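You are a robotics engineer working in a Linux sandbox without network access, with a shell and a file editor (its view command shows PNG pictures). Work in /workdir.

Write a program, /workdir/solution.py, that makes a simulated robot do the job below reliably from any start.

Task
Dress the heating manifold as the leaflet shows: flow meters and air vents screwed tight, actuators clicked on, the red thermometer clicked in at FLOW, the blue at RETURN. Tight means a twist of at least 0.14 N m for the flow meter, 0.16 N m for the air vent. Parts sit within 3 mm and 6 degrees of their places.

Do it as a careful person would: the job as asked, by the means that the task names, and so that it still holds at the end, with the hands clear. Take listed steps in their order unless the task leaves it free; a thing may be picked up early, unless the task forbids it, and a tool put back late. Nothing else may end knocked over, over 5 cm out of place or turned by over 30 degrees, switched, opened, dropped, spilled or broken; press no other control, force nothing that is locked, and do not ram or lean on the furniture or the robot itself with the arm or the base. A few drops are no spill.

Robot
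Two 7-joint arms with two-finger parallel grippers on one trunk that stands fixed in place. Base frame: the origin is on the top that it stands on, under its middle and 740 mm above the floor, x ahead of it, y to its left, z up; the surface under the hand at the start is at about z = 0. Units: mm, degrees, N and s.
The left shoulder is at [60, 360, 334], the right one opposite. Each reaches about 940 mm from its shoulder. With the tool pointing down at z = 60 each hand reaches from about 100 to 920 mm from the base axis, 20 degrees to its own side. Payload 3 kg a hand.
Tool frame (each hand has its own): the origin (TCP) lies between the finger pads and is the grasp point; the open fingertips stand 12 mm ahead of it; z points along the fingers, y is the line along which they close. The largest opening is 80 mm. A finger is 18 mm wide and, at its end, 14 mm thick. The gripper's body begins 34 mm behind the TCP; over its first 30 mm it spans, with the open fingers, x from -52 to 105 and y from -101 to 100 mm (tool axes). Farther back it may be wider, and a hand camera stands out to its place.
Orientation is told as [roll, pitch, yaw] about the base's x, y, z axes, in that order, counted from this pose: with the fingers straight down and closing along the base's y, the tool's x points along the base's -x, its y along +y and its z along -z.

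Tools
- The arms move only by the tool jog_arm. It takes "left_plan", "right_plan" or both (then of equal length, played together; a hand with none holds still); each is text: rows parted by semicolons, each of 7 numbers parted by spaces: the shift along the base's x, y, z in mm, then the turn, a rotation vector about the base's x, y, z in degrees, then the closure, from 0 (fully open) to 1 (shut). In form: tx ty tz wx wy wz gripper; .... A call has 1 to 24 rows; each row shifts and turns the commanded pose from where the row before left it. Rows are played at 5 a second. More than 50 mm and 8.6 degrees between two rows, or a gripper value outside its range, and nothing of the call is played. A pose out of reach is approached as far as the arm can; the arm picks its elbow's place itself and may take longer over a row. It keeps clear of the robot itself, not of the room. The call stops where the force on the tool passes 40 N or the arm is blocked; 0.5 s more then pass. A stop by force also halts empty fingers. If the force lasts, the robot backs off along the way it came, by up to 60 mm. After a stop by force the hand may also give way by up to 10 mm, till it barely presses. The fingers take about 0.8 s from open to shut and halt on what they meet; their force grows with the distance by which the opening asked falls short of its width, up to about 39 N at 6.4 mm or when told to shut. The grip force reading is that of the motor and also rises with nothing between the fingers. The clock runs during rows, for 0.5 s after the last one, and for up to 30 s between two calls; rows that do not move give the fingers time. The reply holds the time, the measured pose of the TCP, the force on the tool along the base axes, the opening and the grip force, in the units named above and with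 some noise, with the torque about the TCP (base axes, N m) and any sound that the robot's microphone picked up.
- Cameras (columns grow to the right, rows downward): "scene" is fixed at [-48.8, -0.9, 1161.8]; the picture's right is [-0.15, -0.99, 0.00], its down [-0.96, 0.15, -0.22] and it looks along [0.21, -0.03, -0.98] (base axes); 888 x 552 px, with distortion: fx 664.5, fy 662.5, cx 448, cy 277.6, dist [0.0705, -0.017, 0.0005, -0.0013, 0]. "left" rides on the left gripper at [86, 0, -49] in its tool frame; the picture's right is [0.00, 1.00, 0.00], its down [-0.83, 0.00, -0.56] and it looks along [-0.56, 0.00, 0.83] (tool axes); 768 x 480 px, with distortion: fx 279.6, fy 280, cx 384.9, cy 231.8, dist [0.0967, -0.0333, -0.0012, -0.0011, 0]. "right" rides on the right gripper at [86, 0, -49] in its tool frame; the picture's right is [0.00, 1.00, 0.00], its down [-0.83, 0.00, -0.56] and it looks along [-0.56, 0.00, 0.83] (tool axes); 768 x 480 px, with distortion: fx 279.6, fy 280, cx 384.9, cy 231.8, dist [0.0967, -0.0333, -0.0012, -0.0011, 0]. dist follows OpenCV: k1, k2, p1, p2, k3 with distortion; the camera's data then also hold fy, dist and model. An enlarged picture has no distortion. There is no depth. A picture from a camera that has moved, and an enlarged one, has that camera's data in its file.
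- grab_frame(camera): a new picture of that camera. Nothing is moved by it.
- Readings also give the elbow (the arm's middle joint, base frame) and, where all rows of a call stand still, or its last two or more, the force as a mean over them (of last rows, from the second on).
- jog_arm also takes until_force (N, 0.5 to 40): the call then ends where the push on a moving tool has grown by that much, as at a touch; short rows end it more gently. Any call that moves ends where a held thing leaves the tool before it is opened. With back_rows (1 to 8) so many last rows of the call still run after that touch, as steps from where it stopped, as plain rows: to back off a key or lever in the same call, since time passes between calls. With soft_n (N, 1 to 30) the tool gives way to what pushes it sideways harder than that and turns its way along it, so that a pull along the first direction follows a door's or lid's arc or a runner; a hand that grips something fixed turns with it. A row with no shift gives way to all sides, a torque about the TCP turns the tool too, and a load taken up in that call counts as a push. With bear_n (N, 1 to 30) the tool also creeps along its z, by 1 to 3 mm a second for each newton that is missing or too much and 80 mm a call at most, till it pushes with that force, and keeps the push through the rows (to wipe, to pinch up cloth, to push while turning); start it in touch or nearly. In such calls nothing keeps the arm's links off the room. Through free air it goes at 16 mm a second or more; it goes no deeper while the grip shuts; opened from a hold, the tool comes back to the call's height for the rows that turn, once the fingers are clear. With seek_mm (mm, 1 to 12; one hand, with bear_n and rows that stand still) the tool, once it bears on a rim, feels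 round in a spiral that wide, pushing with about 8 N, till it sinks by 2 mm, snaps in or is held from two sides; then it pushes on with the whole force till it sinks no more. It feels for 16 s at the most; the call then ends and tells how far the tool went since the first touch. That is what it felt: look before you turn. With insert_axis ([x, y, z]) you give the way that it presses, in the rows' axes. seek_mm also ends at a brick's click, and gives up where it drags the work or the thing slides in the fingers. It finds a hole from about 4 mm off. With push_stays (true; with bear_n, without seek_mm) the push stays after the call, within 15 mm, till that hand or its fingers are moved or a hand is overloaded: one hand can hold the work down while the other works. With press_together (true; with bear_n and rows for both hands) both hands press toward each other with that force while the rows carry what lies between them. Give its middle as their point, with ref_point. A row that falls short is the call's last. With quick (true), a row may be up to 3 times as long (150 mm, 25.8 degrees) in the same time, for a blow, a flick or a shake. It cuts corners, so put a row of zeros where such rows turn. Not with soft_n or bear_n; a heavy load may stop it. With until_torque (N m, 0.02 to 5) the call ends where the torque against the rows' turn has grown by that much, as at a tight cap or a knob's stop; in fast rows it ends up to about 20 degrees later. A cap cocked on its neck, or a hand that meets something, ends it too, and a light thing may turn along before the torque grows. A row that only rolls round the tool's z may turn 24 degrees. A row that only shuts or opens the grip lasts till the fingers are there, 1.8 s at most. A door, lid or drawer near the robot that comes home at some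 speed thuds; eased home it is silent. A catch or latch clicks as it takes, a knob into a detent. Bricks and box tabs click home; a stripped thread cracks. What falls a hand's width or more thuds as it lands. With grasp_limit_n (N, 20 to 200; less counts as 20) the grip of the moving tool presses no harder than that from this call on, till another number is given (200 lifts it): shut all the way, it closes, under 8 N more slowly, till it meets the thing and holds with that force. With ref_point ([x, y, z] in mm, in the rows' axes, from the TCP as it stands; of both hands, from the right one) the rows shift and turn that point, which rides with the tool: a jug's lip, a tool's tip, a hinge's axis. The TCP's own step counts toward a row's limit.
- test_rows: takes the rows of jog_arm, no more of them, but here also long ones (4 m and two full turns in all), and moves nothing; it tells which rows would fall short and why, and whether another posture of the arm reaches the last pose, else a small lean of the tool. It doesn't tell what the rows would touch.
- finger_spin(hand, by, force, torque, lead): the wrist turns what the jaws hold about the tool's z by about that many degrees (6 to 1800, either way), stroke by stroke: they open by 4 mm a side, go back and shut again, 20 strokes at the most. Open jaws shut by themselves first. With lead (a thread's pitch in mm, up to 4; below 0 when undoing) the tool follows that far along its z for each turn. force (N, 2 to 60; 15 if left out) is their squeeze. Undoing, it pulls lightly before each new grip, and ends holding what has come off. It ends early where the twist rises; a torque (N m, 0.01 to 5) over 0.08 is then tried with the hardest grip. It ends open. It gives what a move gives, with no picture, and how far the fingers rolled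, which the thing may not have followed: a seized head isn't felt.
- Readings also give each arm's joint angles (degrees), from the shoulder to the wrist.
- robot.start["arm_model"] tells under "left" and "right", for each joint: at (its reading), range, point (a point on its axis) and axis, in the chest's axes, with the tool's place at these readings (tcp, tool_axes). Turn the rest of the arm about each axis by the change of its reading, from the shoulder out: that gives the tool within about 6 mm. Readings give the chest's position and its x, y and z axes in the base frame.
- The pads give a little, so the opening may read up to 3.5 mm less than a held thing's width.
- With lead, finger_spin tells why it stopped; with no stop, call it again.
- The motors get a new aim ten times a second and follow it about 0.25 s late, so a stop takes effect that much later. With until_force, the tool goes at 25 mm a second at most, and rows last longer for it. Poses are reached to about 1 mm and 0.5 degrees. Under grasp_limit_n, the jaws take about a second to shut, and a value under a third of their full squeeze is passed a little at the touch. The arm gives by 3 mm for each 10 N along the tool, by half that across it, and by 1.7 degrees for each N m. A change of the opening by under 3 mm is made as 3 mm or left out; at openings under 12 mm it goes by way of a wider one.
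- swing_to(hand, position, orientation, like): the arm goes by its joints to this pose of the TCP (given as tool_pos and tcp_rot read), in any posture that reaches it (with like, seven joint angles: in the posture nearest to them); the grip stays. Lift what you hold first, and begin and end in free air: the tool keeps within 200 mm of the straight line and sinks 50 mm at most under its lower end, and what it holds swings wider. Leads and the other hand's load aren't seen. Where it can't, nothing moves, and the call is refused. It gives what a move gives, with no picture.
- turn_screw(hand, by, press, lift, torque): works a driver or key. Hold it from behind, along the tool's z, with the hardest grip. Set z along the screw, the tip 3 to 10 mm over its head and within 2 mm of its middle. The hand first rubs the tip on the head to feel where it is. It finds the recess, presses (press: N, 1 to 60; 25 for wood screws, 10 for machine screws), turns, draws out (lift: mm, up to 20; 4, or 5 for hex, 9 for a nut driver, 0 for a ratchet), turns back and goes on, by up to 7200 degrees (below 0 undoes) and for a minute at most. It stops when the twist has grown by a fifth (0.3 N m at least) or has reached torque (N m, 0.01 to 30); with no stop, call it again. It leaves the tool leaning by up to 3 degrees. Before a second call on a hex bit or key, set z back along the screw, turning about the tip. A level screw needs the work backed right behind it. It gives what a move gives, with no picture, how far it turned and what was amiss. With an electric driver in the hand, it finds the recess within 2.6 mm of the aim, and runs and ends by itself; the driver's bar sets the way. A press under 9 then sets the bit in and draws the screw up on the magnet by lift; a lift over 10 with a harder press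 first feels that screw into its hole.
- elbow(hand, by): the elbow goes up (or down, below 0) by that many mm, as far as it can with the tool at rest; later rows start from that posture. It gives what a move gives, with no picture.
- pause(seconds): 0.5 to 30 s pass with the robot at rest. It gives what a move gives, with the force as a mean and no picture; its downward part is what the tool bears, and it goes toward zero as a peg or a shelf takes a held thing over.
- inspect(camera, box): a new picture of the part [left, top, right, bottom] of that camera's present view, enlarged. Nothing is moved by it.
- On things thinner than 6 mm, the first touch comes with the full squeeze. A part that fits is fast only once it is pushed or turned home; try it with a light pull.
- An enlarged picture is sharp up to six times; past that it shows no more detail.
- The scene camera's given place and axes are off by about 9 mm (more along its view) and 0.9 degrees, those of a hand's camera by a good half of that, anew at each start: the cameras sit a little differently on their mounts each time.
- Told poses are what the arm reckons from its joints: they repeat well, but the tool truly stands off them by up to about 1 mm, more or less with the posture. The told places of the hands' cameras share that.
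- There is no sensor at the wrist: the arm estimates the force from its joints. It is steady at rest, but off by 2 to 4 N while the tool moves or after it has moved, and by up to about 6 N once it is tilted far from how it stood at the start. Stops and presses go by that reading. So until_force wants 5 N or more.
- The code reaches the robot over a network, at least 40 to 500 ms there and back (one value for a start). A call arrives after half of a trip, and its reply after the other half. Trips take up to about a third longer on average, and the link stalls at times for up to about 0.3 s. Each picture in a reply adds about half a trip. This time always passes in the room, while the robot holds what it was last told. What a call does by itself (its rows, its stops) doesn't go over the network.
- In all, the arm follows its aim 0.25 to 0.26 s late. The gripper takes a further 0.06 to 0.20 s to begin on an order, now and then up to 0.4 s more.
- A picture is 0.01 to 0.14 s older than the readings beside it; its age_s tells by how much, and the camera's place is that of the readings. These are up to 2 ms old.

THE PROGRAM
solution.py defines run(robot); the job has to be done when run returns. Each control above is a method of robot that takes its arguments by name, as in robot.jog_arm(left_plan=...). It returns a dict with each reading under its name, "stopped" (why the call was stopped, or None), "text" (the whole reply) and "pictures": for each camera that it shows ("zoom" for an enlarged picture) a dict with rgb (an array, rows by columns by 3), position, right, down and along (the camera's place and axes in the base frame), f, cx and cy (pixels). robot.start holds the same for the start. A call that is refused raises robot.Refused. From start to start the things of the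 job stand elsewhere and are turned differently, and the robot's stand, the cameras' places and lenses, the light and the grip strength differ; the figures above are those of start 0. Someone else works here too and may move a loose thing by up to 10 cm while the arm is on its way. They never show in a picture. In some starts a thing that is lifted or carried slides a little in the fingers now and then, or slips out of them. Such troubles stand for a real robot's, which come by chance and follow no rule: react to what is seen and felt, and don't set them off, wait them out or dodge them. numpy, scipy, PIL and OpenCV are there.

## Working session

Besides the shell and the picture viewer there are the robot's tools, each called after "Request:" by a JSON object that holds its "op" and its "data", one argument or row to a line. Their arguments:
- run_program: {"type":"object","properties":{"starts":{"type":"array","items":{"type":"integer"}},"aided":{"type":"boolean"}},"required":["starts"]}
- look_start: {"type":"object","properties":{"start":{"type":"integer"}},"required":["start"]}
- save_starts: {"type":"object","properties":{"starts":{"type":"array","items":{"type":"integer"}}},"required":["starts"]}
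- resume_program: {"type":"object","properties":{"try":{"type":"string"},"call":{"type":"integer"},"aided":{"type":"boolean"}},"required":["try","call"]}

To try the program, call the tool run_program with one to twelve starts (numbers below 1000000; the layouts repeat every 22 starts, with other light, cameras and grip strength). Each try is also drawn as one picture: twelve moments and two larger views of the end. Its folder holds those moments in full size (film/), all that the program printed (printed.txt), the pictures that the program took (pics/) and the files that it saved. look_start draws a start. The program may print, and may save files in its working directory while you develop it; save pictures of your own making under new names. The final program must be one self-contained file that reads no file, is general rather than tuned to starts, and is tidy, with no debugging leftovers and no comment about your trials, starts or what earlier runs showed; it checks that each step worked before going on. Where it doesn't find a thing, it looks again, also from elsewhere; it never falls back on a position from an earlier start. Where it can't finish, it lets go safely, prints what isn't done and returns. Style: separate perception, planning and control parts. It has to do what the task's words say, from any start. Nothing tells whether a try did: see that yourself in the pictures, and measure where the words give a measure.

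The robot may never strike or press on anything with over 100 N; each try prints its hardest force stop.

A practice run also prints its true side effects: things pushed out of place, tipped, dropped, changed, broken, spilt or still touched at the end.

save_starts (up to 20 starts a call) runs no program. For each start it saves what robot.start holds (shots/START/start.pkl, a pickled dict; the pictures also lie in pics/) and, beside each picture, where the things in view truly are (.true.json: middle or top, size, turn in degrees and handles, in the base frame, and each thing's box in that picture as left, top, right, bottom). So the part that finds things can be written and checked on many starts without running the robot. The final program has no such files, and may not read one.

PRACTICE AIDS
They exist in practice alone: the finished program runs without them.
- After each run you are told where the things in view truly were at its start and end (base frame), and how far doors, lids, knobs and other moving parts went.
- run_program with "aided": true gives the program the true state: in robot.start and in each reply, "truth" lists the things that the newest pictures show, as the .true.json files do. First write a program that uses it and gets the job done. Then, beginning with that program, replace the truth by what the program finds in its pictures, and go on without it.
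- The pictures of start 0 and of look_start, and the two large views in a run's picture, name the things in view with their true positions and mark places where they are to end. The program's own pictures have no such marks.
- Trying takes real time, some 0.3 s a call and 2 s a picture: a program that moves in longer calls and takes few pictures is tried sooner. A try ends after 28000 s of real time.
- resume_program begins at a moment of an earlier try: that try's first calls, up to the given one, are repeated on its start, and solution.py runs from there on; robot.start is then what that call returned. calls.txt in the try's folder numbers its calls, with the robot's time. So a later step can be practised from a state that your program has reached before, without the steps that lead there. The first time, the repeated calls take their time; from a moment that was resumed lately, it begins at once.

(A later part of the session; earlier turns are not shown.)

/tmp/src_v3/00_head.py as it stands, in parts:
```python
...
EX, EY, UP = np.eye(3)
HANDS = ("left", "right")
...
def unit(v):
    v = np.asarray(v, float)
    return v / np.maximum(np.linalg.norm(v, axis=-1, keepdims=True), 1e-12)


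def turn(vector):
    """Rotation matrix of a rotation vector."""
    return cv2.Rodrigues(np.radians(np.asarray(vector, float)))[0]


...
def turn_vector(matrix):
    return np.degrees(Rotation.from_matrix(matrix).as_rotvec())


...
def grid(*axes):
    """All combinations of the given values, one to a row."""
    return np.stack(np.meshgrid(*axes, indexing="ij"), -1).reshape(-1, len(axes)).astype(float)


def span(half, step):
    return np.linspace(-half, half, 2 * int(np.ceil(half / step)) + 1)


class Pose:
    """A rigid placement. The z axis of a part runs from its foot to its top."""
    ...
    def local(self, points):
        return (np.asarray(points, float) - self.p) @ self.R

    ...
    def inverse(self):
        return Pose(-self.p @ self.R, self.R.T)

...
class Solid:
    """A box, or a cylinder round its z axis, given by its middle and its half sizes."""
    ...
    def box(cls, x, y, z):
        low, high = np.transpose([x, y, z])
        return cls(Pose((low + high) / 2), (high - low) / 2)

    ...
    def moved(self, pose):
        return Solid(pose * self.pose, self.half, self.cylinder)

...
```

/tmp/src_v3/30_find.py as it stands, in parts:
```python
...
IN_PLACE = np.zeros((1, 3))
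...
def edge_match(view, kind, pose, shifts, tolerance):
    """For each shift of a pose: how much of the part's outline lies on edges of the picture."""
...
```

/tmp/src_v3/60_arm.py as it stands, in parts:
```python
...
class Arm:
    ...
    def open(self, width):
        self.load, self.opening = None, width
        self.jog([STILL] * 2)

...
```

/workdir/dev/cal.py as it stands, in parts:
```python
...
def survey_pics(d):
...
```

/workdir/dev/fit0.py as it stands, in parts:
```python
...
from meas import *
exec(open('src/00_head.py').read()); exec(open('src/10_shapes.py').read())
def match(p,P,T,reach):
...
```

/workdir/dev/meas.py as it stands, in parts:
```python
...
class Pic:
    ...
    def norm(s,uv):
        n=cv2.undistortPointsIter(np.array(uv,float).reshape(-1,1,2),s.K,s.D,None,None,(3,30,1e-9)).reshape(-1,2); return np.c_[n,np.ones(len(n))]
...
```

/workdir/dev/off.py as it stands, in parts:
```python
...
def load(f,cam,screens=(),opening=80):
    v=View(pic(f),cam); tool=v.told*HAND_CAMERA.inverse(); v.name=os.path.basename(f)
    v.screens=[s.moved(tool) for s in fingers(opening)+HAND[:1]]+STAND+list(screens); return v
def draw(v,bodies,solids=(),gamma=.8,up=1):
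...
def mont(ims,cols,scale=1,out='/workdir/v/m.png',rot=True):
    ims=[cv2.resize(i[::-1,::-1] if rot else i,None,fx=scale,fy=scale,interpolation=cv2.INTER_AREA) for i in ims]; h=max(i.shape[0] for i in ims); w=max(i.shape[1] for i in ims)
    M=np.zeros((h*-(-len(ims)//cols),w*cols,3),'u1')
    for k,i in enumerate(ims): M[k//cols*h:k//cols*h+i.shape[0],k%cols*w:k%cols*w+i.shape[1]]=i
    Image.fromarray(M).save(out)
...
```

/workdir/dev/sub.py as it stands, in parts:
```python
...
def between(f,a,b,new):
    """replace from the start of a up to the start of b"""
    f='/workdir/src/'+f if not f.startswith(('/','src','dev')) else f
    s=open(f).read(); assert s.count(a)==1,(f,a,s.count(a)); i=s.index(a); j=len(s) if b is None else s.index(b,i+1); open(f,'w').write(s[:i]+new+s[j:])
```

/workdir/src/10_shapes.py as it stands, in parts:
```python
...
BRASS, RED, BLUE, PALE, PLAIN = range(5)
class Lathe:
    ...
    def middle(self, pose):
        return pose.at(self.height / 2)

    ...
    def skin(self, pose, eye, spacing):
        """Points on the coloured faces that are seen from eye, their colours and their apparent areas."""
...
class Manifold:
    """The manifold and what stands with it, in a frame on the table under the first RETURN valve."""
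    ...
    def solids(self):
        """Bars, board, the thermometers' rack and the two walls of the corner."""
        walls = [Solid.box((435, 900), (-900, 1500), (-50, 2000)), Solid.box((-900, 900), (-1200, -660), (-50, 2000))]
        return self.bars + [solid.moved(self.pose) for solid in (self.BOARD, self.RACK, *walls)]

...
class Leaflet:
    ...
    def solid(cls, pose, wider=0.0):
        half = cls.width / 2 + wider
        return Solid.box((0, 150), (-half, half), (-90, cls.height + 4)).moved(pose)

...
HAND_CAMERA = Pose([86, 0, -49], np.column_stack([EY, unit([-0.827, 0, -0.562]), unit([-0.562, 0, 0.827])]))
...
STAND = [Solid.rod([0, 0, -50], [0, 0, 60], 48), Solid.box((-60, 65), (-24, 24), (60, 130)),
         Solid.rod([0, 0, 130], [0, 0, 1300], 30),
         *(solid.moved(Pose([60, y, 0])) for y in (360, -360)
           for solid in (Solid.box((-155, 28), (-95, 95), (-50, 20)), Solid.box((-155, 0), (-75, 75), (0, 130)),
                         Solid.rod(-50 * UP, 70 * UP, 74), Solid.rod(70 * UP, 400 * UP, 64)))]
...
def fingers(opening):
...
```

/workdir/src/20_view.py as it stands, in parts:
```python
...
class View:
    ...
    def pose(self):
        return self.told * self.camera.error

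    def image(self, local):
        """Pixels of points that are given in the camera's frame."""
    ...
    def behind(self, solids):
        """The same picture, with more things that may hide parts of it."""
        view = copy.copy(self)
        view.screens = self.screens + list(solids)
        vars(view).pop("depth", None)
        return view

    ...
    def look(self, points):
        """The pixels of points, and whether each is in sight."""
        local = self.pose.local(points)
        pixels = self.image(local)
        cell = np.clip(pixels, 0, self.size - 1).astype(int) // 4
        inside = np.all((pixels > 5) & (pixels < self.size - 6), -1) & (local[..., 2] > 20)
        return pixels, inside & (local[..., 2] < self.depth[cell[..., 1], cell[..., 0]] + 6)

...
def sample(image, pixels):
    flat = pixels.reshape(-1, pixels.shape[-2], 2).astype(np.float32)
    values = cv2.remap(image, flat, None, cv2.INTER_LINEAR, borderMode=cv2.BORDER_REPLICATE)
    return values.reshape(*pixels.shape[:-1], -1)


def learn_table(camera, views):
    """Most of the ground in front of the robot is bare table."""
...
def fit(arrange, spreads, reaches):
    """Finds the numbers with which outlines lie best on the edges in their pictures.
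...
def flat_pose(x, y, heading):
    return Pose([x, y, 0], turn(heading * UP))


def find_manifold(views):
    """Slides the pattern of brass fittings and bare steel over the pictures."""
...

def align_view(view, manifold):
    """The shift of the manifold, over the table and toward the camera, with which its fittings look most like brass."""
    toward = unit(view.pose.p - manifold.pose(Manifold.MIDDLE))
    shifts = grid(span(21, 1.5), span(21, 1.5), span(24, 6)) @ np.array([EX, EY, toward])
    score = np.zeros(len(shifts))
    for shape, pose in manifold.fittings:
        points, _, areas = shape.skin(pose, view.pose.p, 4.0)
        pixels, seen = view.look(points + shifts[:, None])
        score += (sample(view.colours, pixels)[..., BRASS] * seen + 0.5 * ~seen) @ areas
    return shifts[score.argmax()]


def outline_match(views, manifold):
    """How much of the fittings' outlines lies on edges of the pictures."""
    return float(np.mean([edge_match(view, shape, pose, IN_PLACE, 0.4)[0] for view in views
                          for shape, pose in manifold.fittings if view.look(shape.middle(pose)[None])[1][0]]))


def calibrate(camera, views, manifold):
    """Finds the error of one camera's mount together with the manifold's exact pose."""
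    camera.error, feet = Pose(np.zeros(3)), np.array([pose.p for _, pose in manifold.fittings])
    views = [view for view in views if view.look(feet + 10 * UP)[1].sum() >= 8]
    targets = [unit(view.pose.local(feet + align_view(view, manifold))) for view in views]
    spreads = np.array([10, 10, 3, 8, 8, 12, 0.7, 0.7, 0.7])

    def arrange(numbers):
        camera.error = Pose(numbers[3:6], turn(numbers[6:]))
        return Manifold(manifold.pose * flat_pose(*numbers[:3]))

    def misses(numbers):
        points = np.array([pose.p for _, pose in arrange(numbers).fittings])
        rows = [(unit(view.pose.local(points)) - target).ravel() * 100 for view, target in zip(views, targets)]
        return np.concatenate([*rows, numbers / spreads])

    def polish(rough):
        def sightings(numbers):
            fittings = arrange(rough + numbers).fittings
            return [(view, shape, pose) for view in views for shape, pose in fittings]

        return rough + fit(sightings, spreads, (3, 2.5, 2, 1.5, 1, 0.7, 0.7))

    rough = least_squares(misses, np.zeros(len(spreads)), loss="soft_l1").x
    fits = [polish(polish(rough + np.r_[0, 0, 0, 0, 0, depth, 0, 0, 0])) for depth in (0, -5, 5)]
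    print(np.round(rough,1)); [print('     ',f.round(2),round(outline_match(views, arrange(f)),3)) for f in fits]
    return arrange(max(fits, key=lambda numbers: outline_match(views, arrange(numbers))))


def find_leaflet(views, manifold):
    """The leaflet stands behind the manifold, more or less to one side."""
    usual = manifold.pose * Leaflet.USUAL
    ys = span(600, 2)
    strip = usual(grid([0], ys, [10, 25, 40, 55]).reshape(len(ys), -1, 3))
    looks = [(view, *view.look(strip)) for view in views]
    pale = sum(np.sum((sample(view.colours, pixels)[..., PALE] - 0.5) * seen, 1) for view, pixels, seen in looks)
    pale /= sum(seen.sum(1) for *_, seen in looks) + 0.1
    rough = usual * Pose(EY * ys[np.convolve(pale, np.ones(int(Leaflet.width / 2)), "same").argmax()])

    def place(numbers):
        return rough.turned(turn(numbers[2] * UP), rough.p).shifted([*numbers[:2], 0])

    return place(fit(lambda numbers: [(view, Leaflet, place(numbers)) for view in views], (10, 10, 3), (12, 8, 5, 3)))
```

```bash
cd /workdir && python3 - <<'E'
import sys; sys.path.insert(0,'dev'); from sub import *
sub('src/20_view.py','''    fits = [polish(polish(rough + np.r_[0, 0, 0, 0, 0, depth, 0, 0, 0])) for depth in (0, -5, 5)]
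    print(np.round(rough,1)); [print('     ',f.round(2),round(outline_match(views, arrange(f)),3)) for f in fits]
    return arrange(max(fits, key=lambda numbers: outline_match(views, arrange(numbers))))
''','''    return arrange(polish(polish(rough)))
''')
E
cat > dev/cal2.py <<'E'
src=open('/workdir/dev/cal.py').read().split("if __name__")[0]; exec(src)
rng=np.random.default_rng(int(sys.argv[1]))
for d in sys.argv[2:]:
    d=glob.glob(f'/workdir/runs/{d}*')[0]
    cams,W,Z=survey_pics(d)
    D=pickle.load(open(d+'/world.pkl','rb')); m0=Manifold(Pose(*D['manifold']))
    for h in HANDS:
        for v in W[h]+Z[h]: v.screens+=m0.solids; v.told0=v.told
        learn_table(cams[h],W[h])
    rough=find_manifold(W['left']+W['right']); true={}
    out=[]
    for h in HANDS:
        m=calibrate(cams[h],W[h]+Z[h],rough); true[h]=cams[h].error; out.append(f'{outline_match(Z[h],m):.2f} z{true[h].p[2]:.0f}')
    print(os.path.basename(d),out,end=' | ',flush=True)
    for rep in range(3):
        E={}
        for h in HANDS:
            E[h]=Pose(rng.normal(0,[7,7,13]),turn(rng.normal(0,0.7,3))); cams[h].error=Pose(np.zeros(3))
            for v in W[h]+Z[h]: v.told=v.told0*true[h]*E[h].inverse(); vars(v).pop('depth',None)
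        rough=find_manifold(W['left']+W['right']) or m0
        for h in HANDS:
            m=calibrate(cams[h],W[h]+Z[h],rough); e=np.linalg.norm(cams[h].error.p-E[h].p); q=outline_match(Z[h],m)
            print(f'{q:.2f}/{e:.1f}'+(f'!!{E[h].p} {turn_vector(E[h].R)} {rough.pose.p-m0.pose.p}' if e>1.5 else ''),end=' ',flush=True)
    print()
E
export OMP_NUM_THREADS=1 OPENBLAS_NUM_THREADS=1; (python3 dev/cal2.py 1 035_start26 035_start27 035_start35 037_start45 037_start48 037_start49 > /tmp/a.txt 2>&1 & python3 dev/cal2.py 2 037_start57 039_start44 039_start46 039_start47 039_start50 039_start51 > /tmp/b.txt 2>&1; wait); cat /tmp/a.txt /tmp/b.txt
```

```text
035_start26 ['0.85 z1', '0.80 z-9'] | 0.85/0.0 0.87/0.2 0.82/0.1 0.87/0.3 0.85/0.1 0.85/0.2 
035_start27 ['0.86 z-1', '0.86 z6'] | 0.86/0.1 0.87/0.1 0.86/0.1 0.87/0.1 0.89/0.2 
numpy/_core/fromnumeric.py:3860: RuntimeWarning: Mean of empty slice.
  return _methods._mean(a, axis=axis, dtype=dtype,
numpy/_core/_methods.py:144: RuntimeWarning: invalid value encountered in scalar divide
  ret = ret.dtype.type(ret / rcount)
nan/6.9!![  1.65   5.32 -21.43] [ 0.18  0.86 -0.21] [0.33 1.42 0.  ] 
035_start35 ['0.82 z-11', '0.85 z8'] | 0.84/0.2 0.85/0.1 0.82/0.0 0.85/0.1 nan/0.8 0.85/0.0 
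037_start45 ['0.84 z-3', '0.87 z8'] | 0.79/0.2 0.83/1.1 0.87/0.5 0.86/0.5 0.82/0.0 0.83/0.1 
037_start48 ['0.82 z2', '0.79 z-6'] | 0.82/0.2 0.91/0.1 nan/9.5!![ -8.23   1.12 -27.79] [-0.    0.63 -0.17] [2.11 0.83 0.  ] 0.85/0.2 0.82/0.5 0.82/0.2 
037_start49 ['0.81 z4', '0.82 z-6'] | 0.75/0.5 nan/0.3 0.81/0.3 0.87/0.2 0.70/0.4 0.86/0.1 
037_start57 ['0.85 z-6', '0.85 z2'] | 0.82/0.1 0.85/0.0 0.85/0.1 0.86/0.1 0.85/0.1 0.85/0.0 
039_start44 ['0.83 z10', '0.83 z-10'] | 0.92/0.5 0.85/0.3 0.83/0.0 0.81/5.9!![ 0.62  7.   30.87] [ 0.19 -0.2  -0.54] [0. 0. 0.] 0.83/0.0 0.87/1.1 
039_start46 ['0.80 z-7', '0.83 z-4'] | 0.83/0.1 0.83/0.1 0.84/0.1 0.87/0.1 0.79/0.1 0.87/0.1 
039_start47 ['0.85 z1', '0.86 z4'] | 0.85/0.1 0.82/0.2 0.85/0.1 0.94/0.2 0.84/0.1 0.82/0.2 
039_start50 ['0.86 z-4', '0.87 z18'] | 0.79/0.1 0.84/0.1 0.86/0.0 0.88/0.0 0.86/0.1 
numpy/_core/fromnumeric.py:3860: RuntimeWarning: Mean of empty slice.
  return _methods._mean(a, axis=axis, dtype=dtype,
numpy/_core/_methods.py:144: RuntimeWarning: invalid value encountered in scalar divide
  ret = ret.dtype.type(ret / rcount)
nan/8.2!![  7.3    3.56 -25.61] [ 0.09 -0.89  0.8 ] [ 0.37 -1.69  0.  ] 
039_start51 ['0.86 z1', '0.84 z-8'] | 0.79/1.7!![  5.65  -7.73 -11.5 ] [ 0.07 -0.17  1.07] [ 0.52 -2.46  0.  ] 0.86/0.2 0.86/0.1 0.88/1.4 nan/9.4!![  9.27   2.1  -22.45] [-1.38 -0.22  0.91] [0.52 0.54 0.  ] 0.86/0.3 
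```

```bash
cd /workdir && python3 - <<'E'
s=open('dev/cal2.py').read()
s=s.replace("v.told=v.told0*true[h]*E[h].inverse(); vars(v).pop('depth',None)","v.told=v.told0*true[h]*E[h].inverse(); vars(v).pop('depth',None); v.screens=[s.moved(v.told*HAND_CAMERA.inverse()) for s in fingers(80)]+STAND+m0.solids")
open('dev/cal2.py','w').write(s)
E
export OMP_NUM_THREADS=1 OPENBLAS_NUM_THREADS=1; (python3 dev/cal2.py 1 035_start26 035_start27 035_start35 037_start45 037_start48 037_start49 > /tmp/a.txt 2>&1 & python3 dev/cal2.py 2 037_start57 039_start44 039_start46 039_start47 039_start50 039_start51 > /tmp/b.txt 2>&1; wait); cat /tmp/a.txt /tmp/b.txt
```

```text
035_start26 ['0.85 z1', '0.80 z-9'] | 0.85/0.0 0.85/0.2 0.82/0.1 0.85/0.2 0.85/0.0 0.85/0.2 
035_start27 ['0.86 z-1', '0.86 z6'] | 0.86/0.0 0.86/0.0 0.86/0.0 0.86/0.0 0.89/0.2 
numpy/_core/fromnumeric.py:3860: RuntimeWarning: Mean of empty slice.
  return _methods._mean(a, axis=axis, dtype=dtype,
numpy/_core/_methods.py:144: RuntimeWarning: invalid value encountered in scalar divide
  ret = ret.dtype.type(ret / rcount)
nan/6.6!![  1.65   5.32 -21.43] [ 0.18  0.86 -0.21] [0.33 1.42 0.  ] 
035_start35 ['0.82 z-11', '0.85 z8'] | 0.84/0.2 0.85/0.0 0.82/0.0 0.85/0.0 nan/0.8 0.85/0.0 
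037_start45 ['0.84 z-3', '0.87 z8'] | 0.79/0.2 0.83/1.1 0.87/0.4 0.84/0.5 0.82/0.0 0.83/0.1 
037_start48 ['0.82 z2', '0.79 z-6'] | 0.82/0.0 0.88/0.1 nan/9.2!![ -8.23   1.12 -27.79] [-0.    0.63 -0.17] [2.11 0.83 0.  ] 0.85/0.2 0.82/0.5 0.84/0.1 
037_start49 ['0.81 z4', '0.82 z-6'] | 0.74/0.5 nan/0.3 0.81/0.2 0.86/0.2 0.74/0.3 0.86/0.2 
037_start57 ['0.85 z-6', '0.85 z2'] | 0.82/0.1 0.85/0.0 0.85/0.1 0.85/0.0 0.85/0.1 0.85/0.0 
039_start44 ['0.83 z10', '0.83 z-10'] | 0.92/0.6 0.85/0.3 0.83/0.0 0.82/7.3!![ 0.62  7.   30.87] [ 0.19 -0.2  -0.54] [0. 0. 0.] 0.83/0.0 0.85/0.3 
039_start46 ['0.80 z-7', '0.83 z-4'] | 0.83/0.1 0.84/0.1 0.84/0.1 0.87/0.1 0.79/0.1 0.87/0.1 
039_start47 ['0.85 z1', '0.86 z4'] | 0.85/0.1 0.82/0.1 0.85/0.0 0.94/0.2 0.85/0.1 0.82/0.1 
039_start50 ['0.86 z-4', '0.87 z18'] | 0.79/0.1 0.83/0.1 0.86/0.0 0.87/0.0 0.86/0.1 
numpy/_core/fromnumeric.py:3860: RuntimeWarning: Mean of empty slice.
  return _methods._mean(a, axis=axis, dtype=dtype,
numpy/_core/_methods.py:144: RuntimeWarning: invalid value encountered in scalar divide
  ret = ret.dtype.type(ret / rcount)
nan/7.9!![  7.3    3.56 -25.61] [ 0.09 -0.89  0.8 ] [ 0.37 -1.69  0.  ] 
039_start51 ['0.86 z1', '0.84 z-8'] | 0.80/0.4 0.86/0.2 0.86/0.0 0.86/0.2 nan/9.4!![  9.27   2.1  -22.45] [-1.38 -0.22  0.91] [0.52 0.54 0.  ] 0.86/0.2 
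```

```bash
cd /workdir && python3 - <<'E'
import sys; sys.path.insert(0,'dev'); from sub import *
between('src/20_view.py','def align_view','def find_leaflet','''def align_view(view, manifold):
    """The shift of the manifold, over the table and toward the camera, with which its fittings look most like brass."""
    toward = unit(view.pose.p - manifold.pose(Manifold.MIDDLE))
    shifts = grid(span(24, 1.5), span(24, 1.5), span(30, 6)) @ np.array([EX, EY, toward])
    score = np.zeros(len(shifts))
    for shape, pose in manifold.fittings:
        points, _, areas = shape.skin(pose, view.pose.p, 4.0)
        pixels = view.image(view.pose.local(points + shifts[:, None]))
        score += sample(view.colours, pixels)[..., BRASS] @ (areas * view.look(points)[1])
    return shifts[score.argmax()]


def outline_match(views, manifold):
    """How much of the fittings' outlines lies on edges of the pictures."""
    matches = [edge_match(view, shape, pose, IN_PLACE, 0.4)[0] for view in (view.behind([]) for view in views)
               for shape, pose in manifold.fittings if view.look(shape.middle(pose)[None])[1][0]]
    return sum(matches) / max(len(matches), 12)


def calibrate(camera, views, manifold):
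    """Finds the error of one camera's mount together with the manifold's exact pose."""
    camera.error, feet = Pose(np.zeros(3)), np.array([pose.p for _, pose in manifold.fittings])
    views = [view for view in (view.behind([]) for view in views) if view.look(feet + 10 * UP)[1].sum() >= 8]
    targets = [unit(view.pose.local(feet + align_view(view, manifold))) for view in views]
    spreads = np.array([10, 10, 3, 8, 8, 12, 0.7, 0.7, 0.7])

    def arrange(numbers):
        camera.error = Pose(numbers[3:6], turn(numbers[6:]))
        return Manifold(manifold.pose * flat_pose(*numbers[:3]))

    def misses(numbers):
        points = np.array([pose.p for _, pose in arrange(numbers).fittings])
        rows = [(unit(view.pose.local(points)) - target).ravel() * 100 for view, target in zip(views, targets)]
        return np.concatenate([*rows, numbers / spreads])

    def polish(rough):
        fresh = [view.behind([]) for view in views]

        def sightings(numbers):
            fittings = arrange(rough + numbers).fittings
            return [(view, shape, pose) for view in fresh for shape, pose in fittings]

        return rough + fit(sightings, spreads, (3, 2.5, 2, 1.5, 1, 0.7, 0.7))

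    return arrange(polish(polish(least_squares(misses, np.zeros(len(spreads)), loss="soft_l1").x)))


''')
E
export OMP_NUM_THREADS=1 OPENBLAS_NUM_THREADS=1; time (python3 dev/cal2.py 1 035_start26 035_start27 035_start35 037_start45 037_start48 037_start49 > /tmp/a.txt 2>&1 & python3 dev/cal2.py 2 037_start57 039_start44 039_start46 039_start47 039_start50 039_start51 > /tmp/b.txt 2>&1; wait); cat /tmp/a.txt /tmp/b.txt
```

```text
035_start26 ['0.85 z1', '0.87 z-9'] | 0.85/0.0 0.86/0.0 0.85/0.0 0.85/0.1 0.85/0.0 0.85/0.1 
035_start27 ['0.86 z-1', '0.87 z6'] | 0.86/0.0 0.86/0.1 0.86/0.1 0.86/0.1 0.86/0.1 0.87/0.0 
035_start35 ['0.84 z-11', '0.85 z8'] | 0.84/0.0 0.85/0.0 0.84/0.0 0.85/0.0 0.84/0.0 0.85/0.1 
037_start45 ['0.85 z-3', '0.87 z8'] | 0.85/0.3 0.87/1.2 0.85/0.3 0.87/0.7 0.85/0.0 0.87/0.1 
037_start48 ['0.82 z2', '0.85 z-6'] | 0.82/0.1 0.85/0.1 0.82/0.2 0.84/0.2 0.82/0.4 0.85/0.0 
037_start49 ['0.81 z4', '0.86 z-6'] | 0.81/0.2 0.86/0.0 0.81/0.3 0.85/0.1 0.82/0.2 0.85/0.1 
037_start57 ['0.85 z-6', '0.86 z2'] | 0.85/0.0 0.86/0.0 0.85/0.0 0.85/0.1 0.85/0.0 0.85/0.1 
039_start44 ['0.83 z10', '0.85 z-10'] | 0.83/0.3 0.85/0.1 0.83/0.0 0.85/0.4 0.83/0.0 0.85/0.1 
039_start46 ['0.84 z-7', '0.87 z-4'] | 0.84/0.0 0.87/0.0 0.84/0.0 0.86/0.0 0.84/0.0 0.87/0.0 
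039_start47 ['0.85 z1', '0.86 z4'] | 0.85/0.0 0.86/0.0 0.85/0.0 0.86/0.0 0.85/0.1 0.86/0.0 
039_start50 ['0.86 z-4', '0.87 z18'] | 0.86/0.0 0.87/0.0 0.86/0.0 0.87/0.0 0.86/0.0 0.87/0.0 
039_start51 ['0.86 z1', '0.86 z-8'] | 0.86/0.3 0.86/0.1 0.86/0.0 0.86/0.2 0.86/0.0 0.86/0.1 
real	4m34.926s
user	8m50.877s
sys	0m10.356s
```

```bash
cd /workdir && dev/L 039_start44 600 2000 200 | grep -vE "^\[[0-9]+\]   (jog_arm|swing_to)" | tail -70; tail -45 runs/039_start44/log.txt | head -14 | cut -c1-200
```

```text
[758]   locate_held d=[3.  0.2 6.1] ang=[-0.6  2.4 -0.1] s=0.63
[759]   locate_guide d=[-1.5  1.7  0. ]
[760] * jog_arm l {'until_force': 16} t=1921 [ 370.2 -227.8  123.9] F [ 1.3 -1.2  0.7] w 31.3 q7 -151.1 T 0.04 
[762] * jog_arm l {'bear_n': 8} t=1926 [ 370.5 -228.3  123.8] F [ 1.2 -0.9  5.9] w 31.3 q7 -151.0 T 0.03 
[763] * jog_arm l {'bear_n': 10, 'seek_mm': 4} t=1929 [ 372.1 -228.1  117.8] F [ 0.2 -1.3  1.8] w 31.3 q7 -151.2 T -0.09 the left tool went since the first touch: [1.8, 0.1, -5.8] | stopped in row 8 (
[765]   locate_held d=[4.2 0.1 7.9] ang=[-0.2  2.4 -0.1] s=0.66
[766]   locate_guide d=[-0.1  0.6  0. ]
[767] * jog_arm l {'until_force': 16} t=1933 [ 368.8 -227.4  132.8] F [ 0.5 -1.  -0.3] w 30.9 q7 -151.2 T -0.18 
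[769] * jog_arm l {'bear_n': 8} t=1936 [ 371.4 -228.   131.3] F [2.1 3.2 2.2] w 9.2 q7 -150.7 T -0.11 stopped in row 5 (left hand): the held thing left the tool
[769] TROUBLE the air vent slipped out of the fingers
[774]   locate_fitted air vent d=[ 1.1 -0.4  8.7] ang=1.6 s=0.84
[780] RECOUNT gone [('adapter ring', [585.0, -314.0, 6.0], 0)] new [('adapter ring', [293.0, -325.0, 6.0], 0)] missing [] cpu 114
[780] MOVE air vent at FLOW left h37 t0 s0 r0 [ 375.3 -231.   102.1] tilt 2 -> [ 374.7 -230.3   93.5] cost 0.2 0.2 cpu 115
[784]   locate_fitted air vent d=[-1.2  0.8 -2.1] ang=1.5 s=0.84
[786] * jog_arm l {'until_force': 14} t=1964 [ 375.1 -230.6  109.7] F [ 0.1 -0.6  0.9] w 46.2 q7 62.3 T -0.22 
[790] * finger_spin l {'by': -1800, 'force': 40, 'lead': -1.5} t=2013 [ 375.2 -229.8  110.6] F [ 0.5 -0.9  1. ] w 48.3 q7 11.5 T -0.21 fingers rolled: -121.0 | strokes: 6 | stopped: it turns too hard,
[791] * jog_arm l {'grasp_limit_n': 200} t=2015 [ 375.1 -229.9  110.6] F [ 0.2 -0.6  1. ] w 31.3 q7 11.5 T -0.21 
[792] * jog_arm l {'until_force': 10} t=2016 [ 375.  -229.8  110.7] F [ 0.  -1.8  0.6] w 31.3 q7 11.5 T -0.19 stopped in row 2 (left hand): the force on the tool changed by as much as was asked
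[792] TROUBLE the air vent is stuck
[797] RECOUNT gone [] new [] missing [] cpu 115
[797] MOVE air vent at FLOW right h37 t0 s0 r0 [ 375.1 -231.   100.1] tilt 2 -> [ 374.7 -230.3   93.5] cost 0.3 0.4 cpu 116
[805]   locate_fitted air vent d=[-0.7  0.5  0.7] ang=2.2 s=0.68
[807] * jog_arm r {'until_force': 14} t=2042 [ 374.9 -231.3  110.7] F [ 1.3 -0.6  0.2] w 45.8 q7 -40.1 T 0.11 
[811] * finger_spin r {'by': -1800, 'force': 40, 'lead': -1.5} t=2052 [ 377.  -229.8  115.7] F [ 2.   2.3 -2.3] w 31.0 q7 -187.5 T 0.03 fingers rolled: -150.0 | strokes: 2 | stopped: it has come off i
[812] * jog_arm r {'grasp_limit_n': 200} t=2053 [ 377.  -229.8  115.6] F [ 2.1  2.3 -2.2] w 31.0 q7 -187.5 T 0.04 
[813] * jog_arm r {'until_force': 10} t=2054 [ 376.9 -229.9  123.5] F [ 1.1  1.5 -1.8] w 31.0 q7 -186.9 T -0.06 
[814] * jog_arm r {'grasp_limit_n': 200} t=2055 [ 376.8 -229.9  123.4] F [ 1.2  1.4 -1.9] w 31.0 q7 -186.9 T -0.08 
[818]   locate_held d=[-2.1  0.3  2. ] ang=[0.4 0.5 0. ] s=0.62
[819]   locate_guide d=[0.1 0.8 0. ]
[820] * jog_arm r {'until_force': 16} t=2066 [ 374.3 -230.8  121.9] F [ 1.2  0.7 -0.7] w 31.0 q7 -51.3 T 0.2 
[822] * jog_arm r {'bear_n': 8} t=2070 [ 374.5 -231.2  110.7] F [-1.7 -0.2  8.2] w 31.0 q7 -51.8 T 0.26 
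[826] * jog_arm r {'until_force': 10} t=2076 [ 374.8 -228.   108.7] F [ 1.7  0.6 -1.1] w 42.1 q7 -48.3 T 0.22 
[830] * finger_spin r {'by': 1083, 'force': 15, 'lead': 1.5} t=2144 [ 375.  -230.   103.9] F [2.1 1.2 0.1] w 48.4 q7 98.7 T 0.21 fingers rolled: 1050.0 | strokes: 7
[831] * finger_spin r {'by': 480, 'force': 15, 'lead': 1.5, 'torque': 0.25} t=2168 [ 374.9 -229.9  102.9] F [0.1 1.8 0. ] w 48.4 q7 -57.5 T 0.13 fingers rolled: 12.0 | strokes: 2 | stopped: the twist 
[837] * jog_arm r {'until_force': 10} t=2173 [ 374.6 -228.9  103.8] F [ 0.1  1.9 -0.4] w 41.5 q7 -68.6 T 0.08 
[839] * jog_arm r {'grasp_limit_n': 31} t=2176 [ 374.7 -228.8  103.7] F [ 0.1  1.6 -0.9] w 31.0 q7 -93.2 T -0.05 
[840] * jog_arm r  t=2177 [ 374.7 -228.4  103.8] F [ 1.3  0.8 -1.2] w 31.3 q7 -79.5 T -0.14 stopped in row 3 (right hand): the force on the tool passed its limit at 40 N (the readings are from after t
[843] * jog_arm r {'grasp_limit_n': 31} t=2182 [ 374.2 -229.4  103.5] F [-1.4 -4.6  1.5] w 31.3 q7 -128.6 T 0.17 
[847] * jog_arm r {'grasp_limit_n': 31} t=2189 [ 374.4 -229.5  103.1] F [-0.7 -3.  -0.3] w 31.5 q7 -128.8 T 0.18 
[852]   locate_fitted air vent d=[-0.  -0.8  0.1] ang=0.9 s=0.86
[852] MOVE adapter ring ~ left pinch18 [ 316.5 -199.1   26.5] tilt 90 -> [480.  300.   16.5] cost 1.9 0.2 cpu 118
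[859]   locate_resting adapter ring d=[-0.8  4.1  0. ] ang=3.3 s=0.72
[861] * jog_arm l {'until_force': 14} t=2212 [ 316.  -195.4   78. ] F [ 0.4 -1.3  0.7] w 23.2 q7 -113.1 T -0.28 stopped in row 2 (left hand): the force on the tool changed by as much as was asked
[861] TROUBLE the fingers met something on their way to the adapter ring
[869] RECOUNT gone [] new [] missing [] cpu 119
[869] MOVE adapter ring ~ left pinch18 [ 315.8 -195.    26.5] tilt 90 -> [480.  300.   16.5] cost 1.5 0.2 cpu 119
[874]   locate_resting adapter ring d=[ 0.5 -7.1  0. ] ang=0.1 s=0.67
[876] * jog_arm l {'until_force': 14} t=2236 [ 316.4 -202.1   44.6] F [ 0.2 -1.2  0.2] w 26.2 q7 -123.5 T -0.27 
[877] * jog_arm l {'grasp_limit_n': 200} t=2238 [ 316.8 -198.6   44.5] F [-1.1  8.9  3.5] w 17.8 q7 -123.1 T -0.05 
[878] * jog_arm l  t=2239 [ 316.8 -198.6   44.5] F [ 0.4 -3.2 -0.1] w 17.8 q7 -122.4 T -0.14 stopped in row 2 (left hand): the force on the tool passed its limit at 50 N (the readings are from after t
[879] * swing_to l  t=2240 [ 316.8 -198.5   44.6] F [ 0.3 -0.6 -0.7] w 17.8 q7 -122.0 T -0.38 stopped (left hand): the force on the tool passed its limit at 40 N (the readings are from after the stop)
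[879] TROUBLE the left arm stopped on its way
[880] * swing_to l  t=2243 [ 316.5 -198.5   45.4] F [ 0.7  3.4 -5.6] w 18.1 q7 -119.2 T -0.78 stopped (left hand): the force on the tool passed its limit at 66 N (the readings are from after the stop)
[880] TROUBLE the left arm stopped on its way
[881] * swing_to l  t=2244 [ 316.6 -198.3   45.5] F [ 1.5 -2.4  0. ] w 17.8 q7 -121.0 T -0.56 stopped (left hand): the force on the tool passed its limit at 40 N (the readings are from after the stop)
[881] TROUBLE the left arm stopped on its way
[881] TROUBLE the left arm finds no free way
[882] * swing_to l  t=2245 [ 316.7 -198.3   45.5] F [ 0.4 -0.9  1.3] w 17.8 q7 -121.1 T -0.1 stopped (left hand): the force on the tool passed its limit at 48 N (the readings are from after the stop)
[882] TROUBLE the left arm stopped on its way
[882] TROUBLE the left arm finds no free way
[883] * jog_arm l  t=2246 [ 316.7 -198.4   45.5] F [-0.1 -1.7 -0.2] w 17.8 q7 -120.8 T -0.44 stopped in row 2 (left hand): the force on the tool passed its limit at 43 N (the readings are from after t
[884] * swing_to l  t=2248 [ 316.6 -198.4   45.5] F [ 0.6 -1.2  0.7] w 17.8 q7 -120.9 T 0.03 stopped (left hand): the force on the tool passed its limit at 40 N (the readings are from after the stop)
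[884] TROUBLE the left arm stopped on its way
[884] TROUBLE the left arm finds no free way
[885] * jog_arm l  t=2249 [ 316.6 -198.4   45.5] F [ 0.2 -0.4  1.7] w 17.8 q7 -120.7 T -0.12 stopped in row 2 (left hand): the force on the tool passed its limit at 41 N (the readings are from after t
[886] * swing_to l  t=2250 [ 316.6 -198.4   45.5] F [-0.2 -0.3  1.4] w 17.8 q7 -120.6 T -0.48 stopped (left hand): the force on the tool passed its limit at 40 N (the readings are from after the stop)
[886] TROUBLE the left arm stopped on its way
[886] TROUBLE the left arm finds no free way
[886] Traceback (most recent call last):
[887] * jog_arm l {'until_force': 8} t=2251 [ 316.6 -198.4   45.5] F [-0.6 -1.1 -0.4] w 17.8 q7 -120.4 T -0.06 stopped in row 1 (left hand): the force on the tool changed by as much as was asked
    ~~~~~~~~~~~~~~^^^^^^^^^^
  File "solution.py", line 2000, in _approach
    self.crew.travel(self.arm, stop.joints)
    ~~~~~~~~~~~~~~~~^^^^^^^^^^^^^^^^^^^^^^^
  File "solution.py", line 1830, in travel
    raise OutOfReach(f"the {arm.side} arm finds no free way")
<run_path>.OutOfReach: the left arm finds no free way

During handling of the above exception, another exception occurred:

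Traceback (most recent call last):
  File "solution.py", line 2394, in run
    if c is None: job.work()
                  ~~~~~~~~^^
```

```bash
cd /workdir && cat > /tmp/br.py <<'E'
src=open('/workdir/dev/cal.py').read().split("if __name__")[0]; exec(src)
d=glob.glob('/workdir/runs/039_start50*')[0]
cams,W,Z=survey_pics(d)
for h in HANDS: learn_table(cams[h],W[h])
rough=find_manifold(W['left']+W['right']); ims=[]
for h in HANDS:
    m=calibrate(cams[h],W[h]+Z[h],rough)
    S=[Solid.box((-16,106),(y-9,y+9),(10,34)).moved(m.pose) for y in (25,-185)]
    for v in Z[h]:
        v.screens=[]; vars(v).pop('depth',None); ims.append(draw(v,[],S))
mont(ims,3,.85)
E
export OMP_NUM_THREADS=1 OPENBLAS_NUM_THREADS=1; python3 /tmp/br.py
```

```text
(no output)
```

View /workdir/v/m.png

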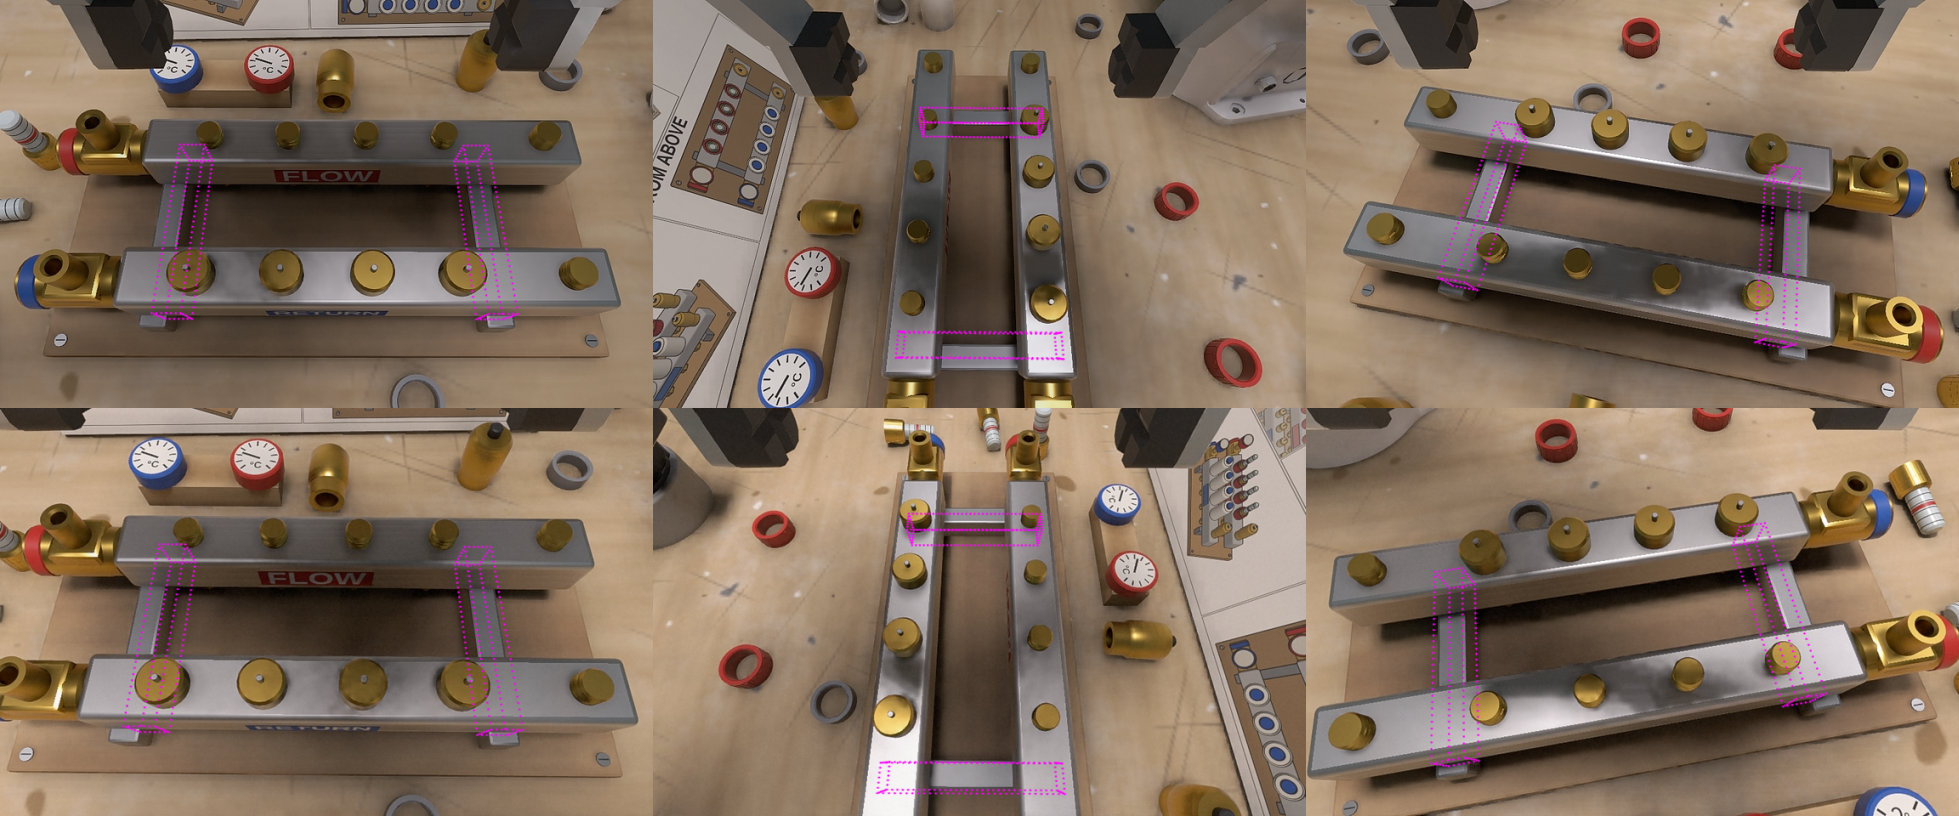

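```bash
cd /workdir && python3 - <<'E'
import sys; sys.path.insert(0,'dev'); from sub import *
sub('src/10_shapes.py','''        """Bars, board, the thermometers' rack and the two walls of the corner."""
        walls = [Solid.box((435, 900), (-900, 1500), (-50, 2000)), Solid.box((-900, 900), (-1200, -660), (-50, 2000))]
        return self.bars + [solid.moved(self.pose) for solid in (self.BOARD, self.RACK, *walls)]''',
'''        """Bars, brackets, board, the thermometers' rack and the two walls of the corner."""
        brackets = [Solid.box((-28, 118), (y - 8, y + 8), (10, 34)) for y in (32, -182)]
        walls = [Solid.box((435, 900), (-900, 1500), (-50, 2000)), Solid.box((-900, 900), (-1200, -660), (-50, 2000))]
        return self.bars + [solid.moved(self.pose) for solid in (*brackets, self.BOARD, self.RACK, *walls)]''')
E
sed -i 's/S=\[Solid.box((-16,106),(y-9,y+9),(10,34)).moved(m.pose) for y in (25,-185)\]/S=m.solids[4:6]/' /tmp/br.py; export OMP_NUM_THREADS=1 OPENBLAS_NUM_THREADS=1; python3 /tmp/br.py; sed -n 305,328p src/50_plan.py
```

```text
        self.world, self.seat = world, seat
        coming = [solid for earlier in before for solid in Part(earlier.kind, earlier.pose).solids]
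        gone = [part for kind in {earlier.kind for earlier in before} - {seat.kind} for part in world.loose(kind)]
        self.now = cache(lambda side, part: Reach(world, side, world.things([part])))
        self.then = cache(lambda side, part: Reach(world, side, world.things([part, *gone]) + coming))
        self.has_spot = cache(lambda side, part, grip: any(self._puts(side, part, grip, (part.pose, None))))
        self.seating, self.handy = cache(self.seating), cache(self.handy)

    def seating(self, side, part, grip):
        """The stop at which an arm has a part over the seat."""
        seat = self.seat
        tools = grip.taking(seat.kind, seat.pose.shifted(seat.drop * UP), 4)
        return self.then(side, part).stop(tools, grip.width, seat.mouth - seat.drop + 48)

    def fits(self, part, pose):
        """Ways to fit a part from a pose; more slanted grips are tried only while none is easy."""
        moves = []
        for grip in FITTING[part.kind]:
            for side in HANDS:
                pick = self.then(side, part).stop(grip.taking(part.kind, pose), grip.straddle)
                if pick and (put := self.seating(side, part, grip)):
                    moves.append(Move(side, part, grip, pick, self.seat.pose.shifted(self.seat.drop * UP), put, self.seat))
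            if any(move.cost < 1.2 for move in moves):
                break
```

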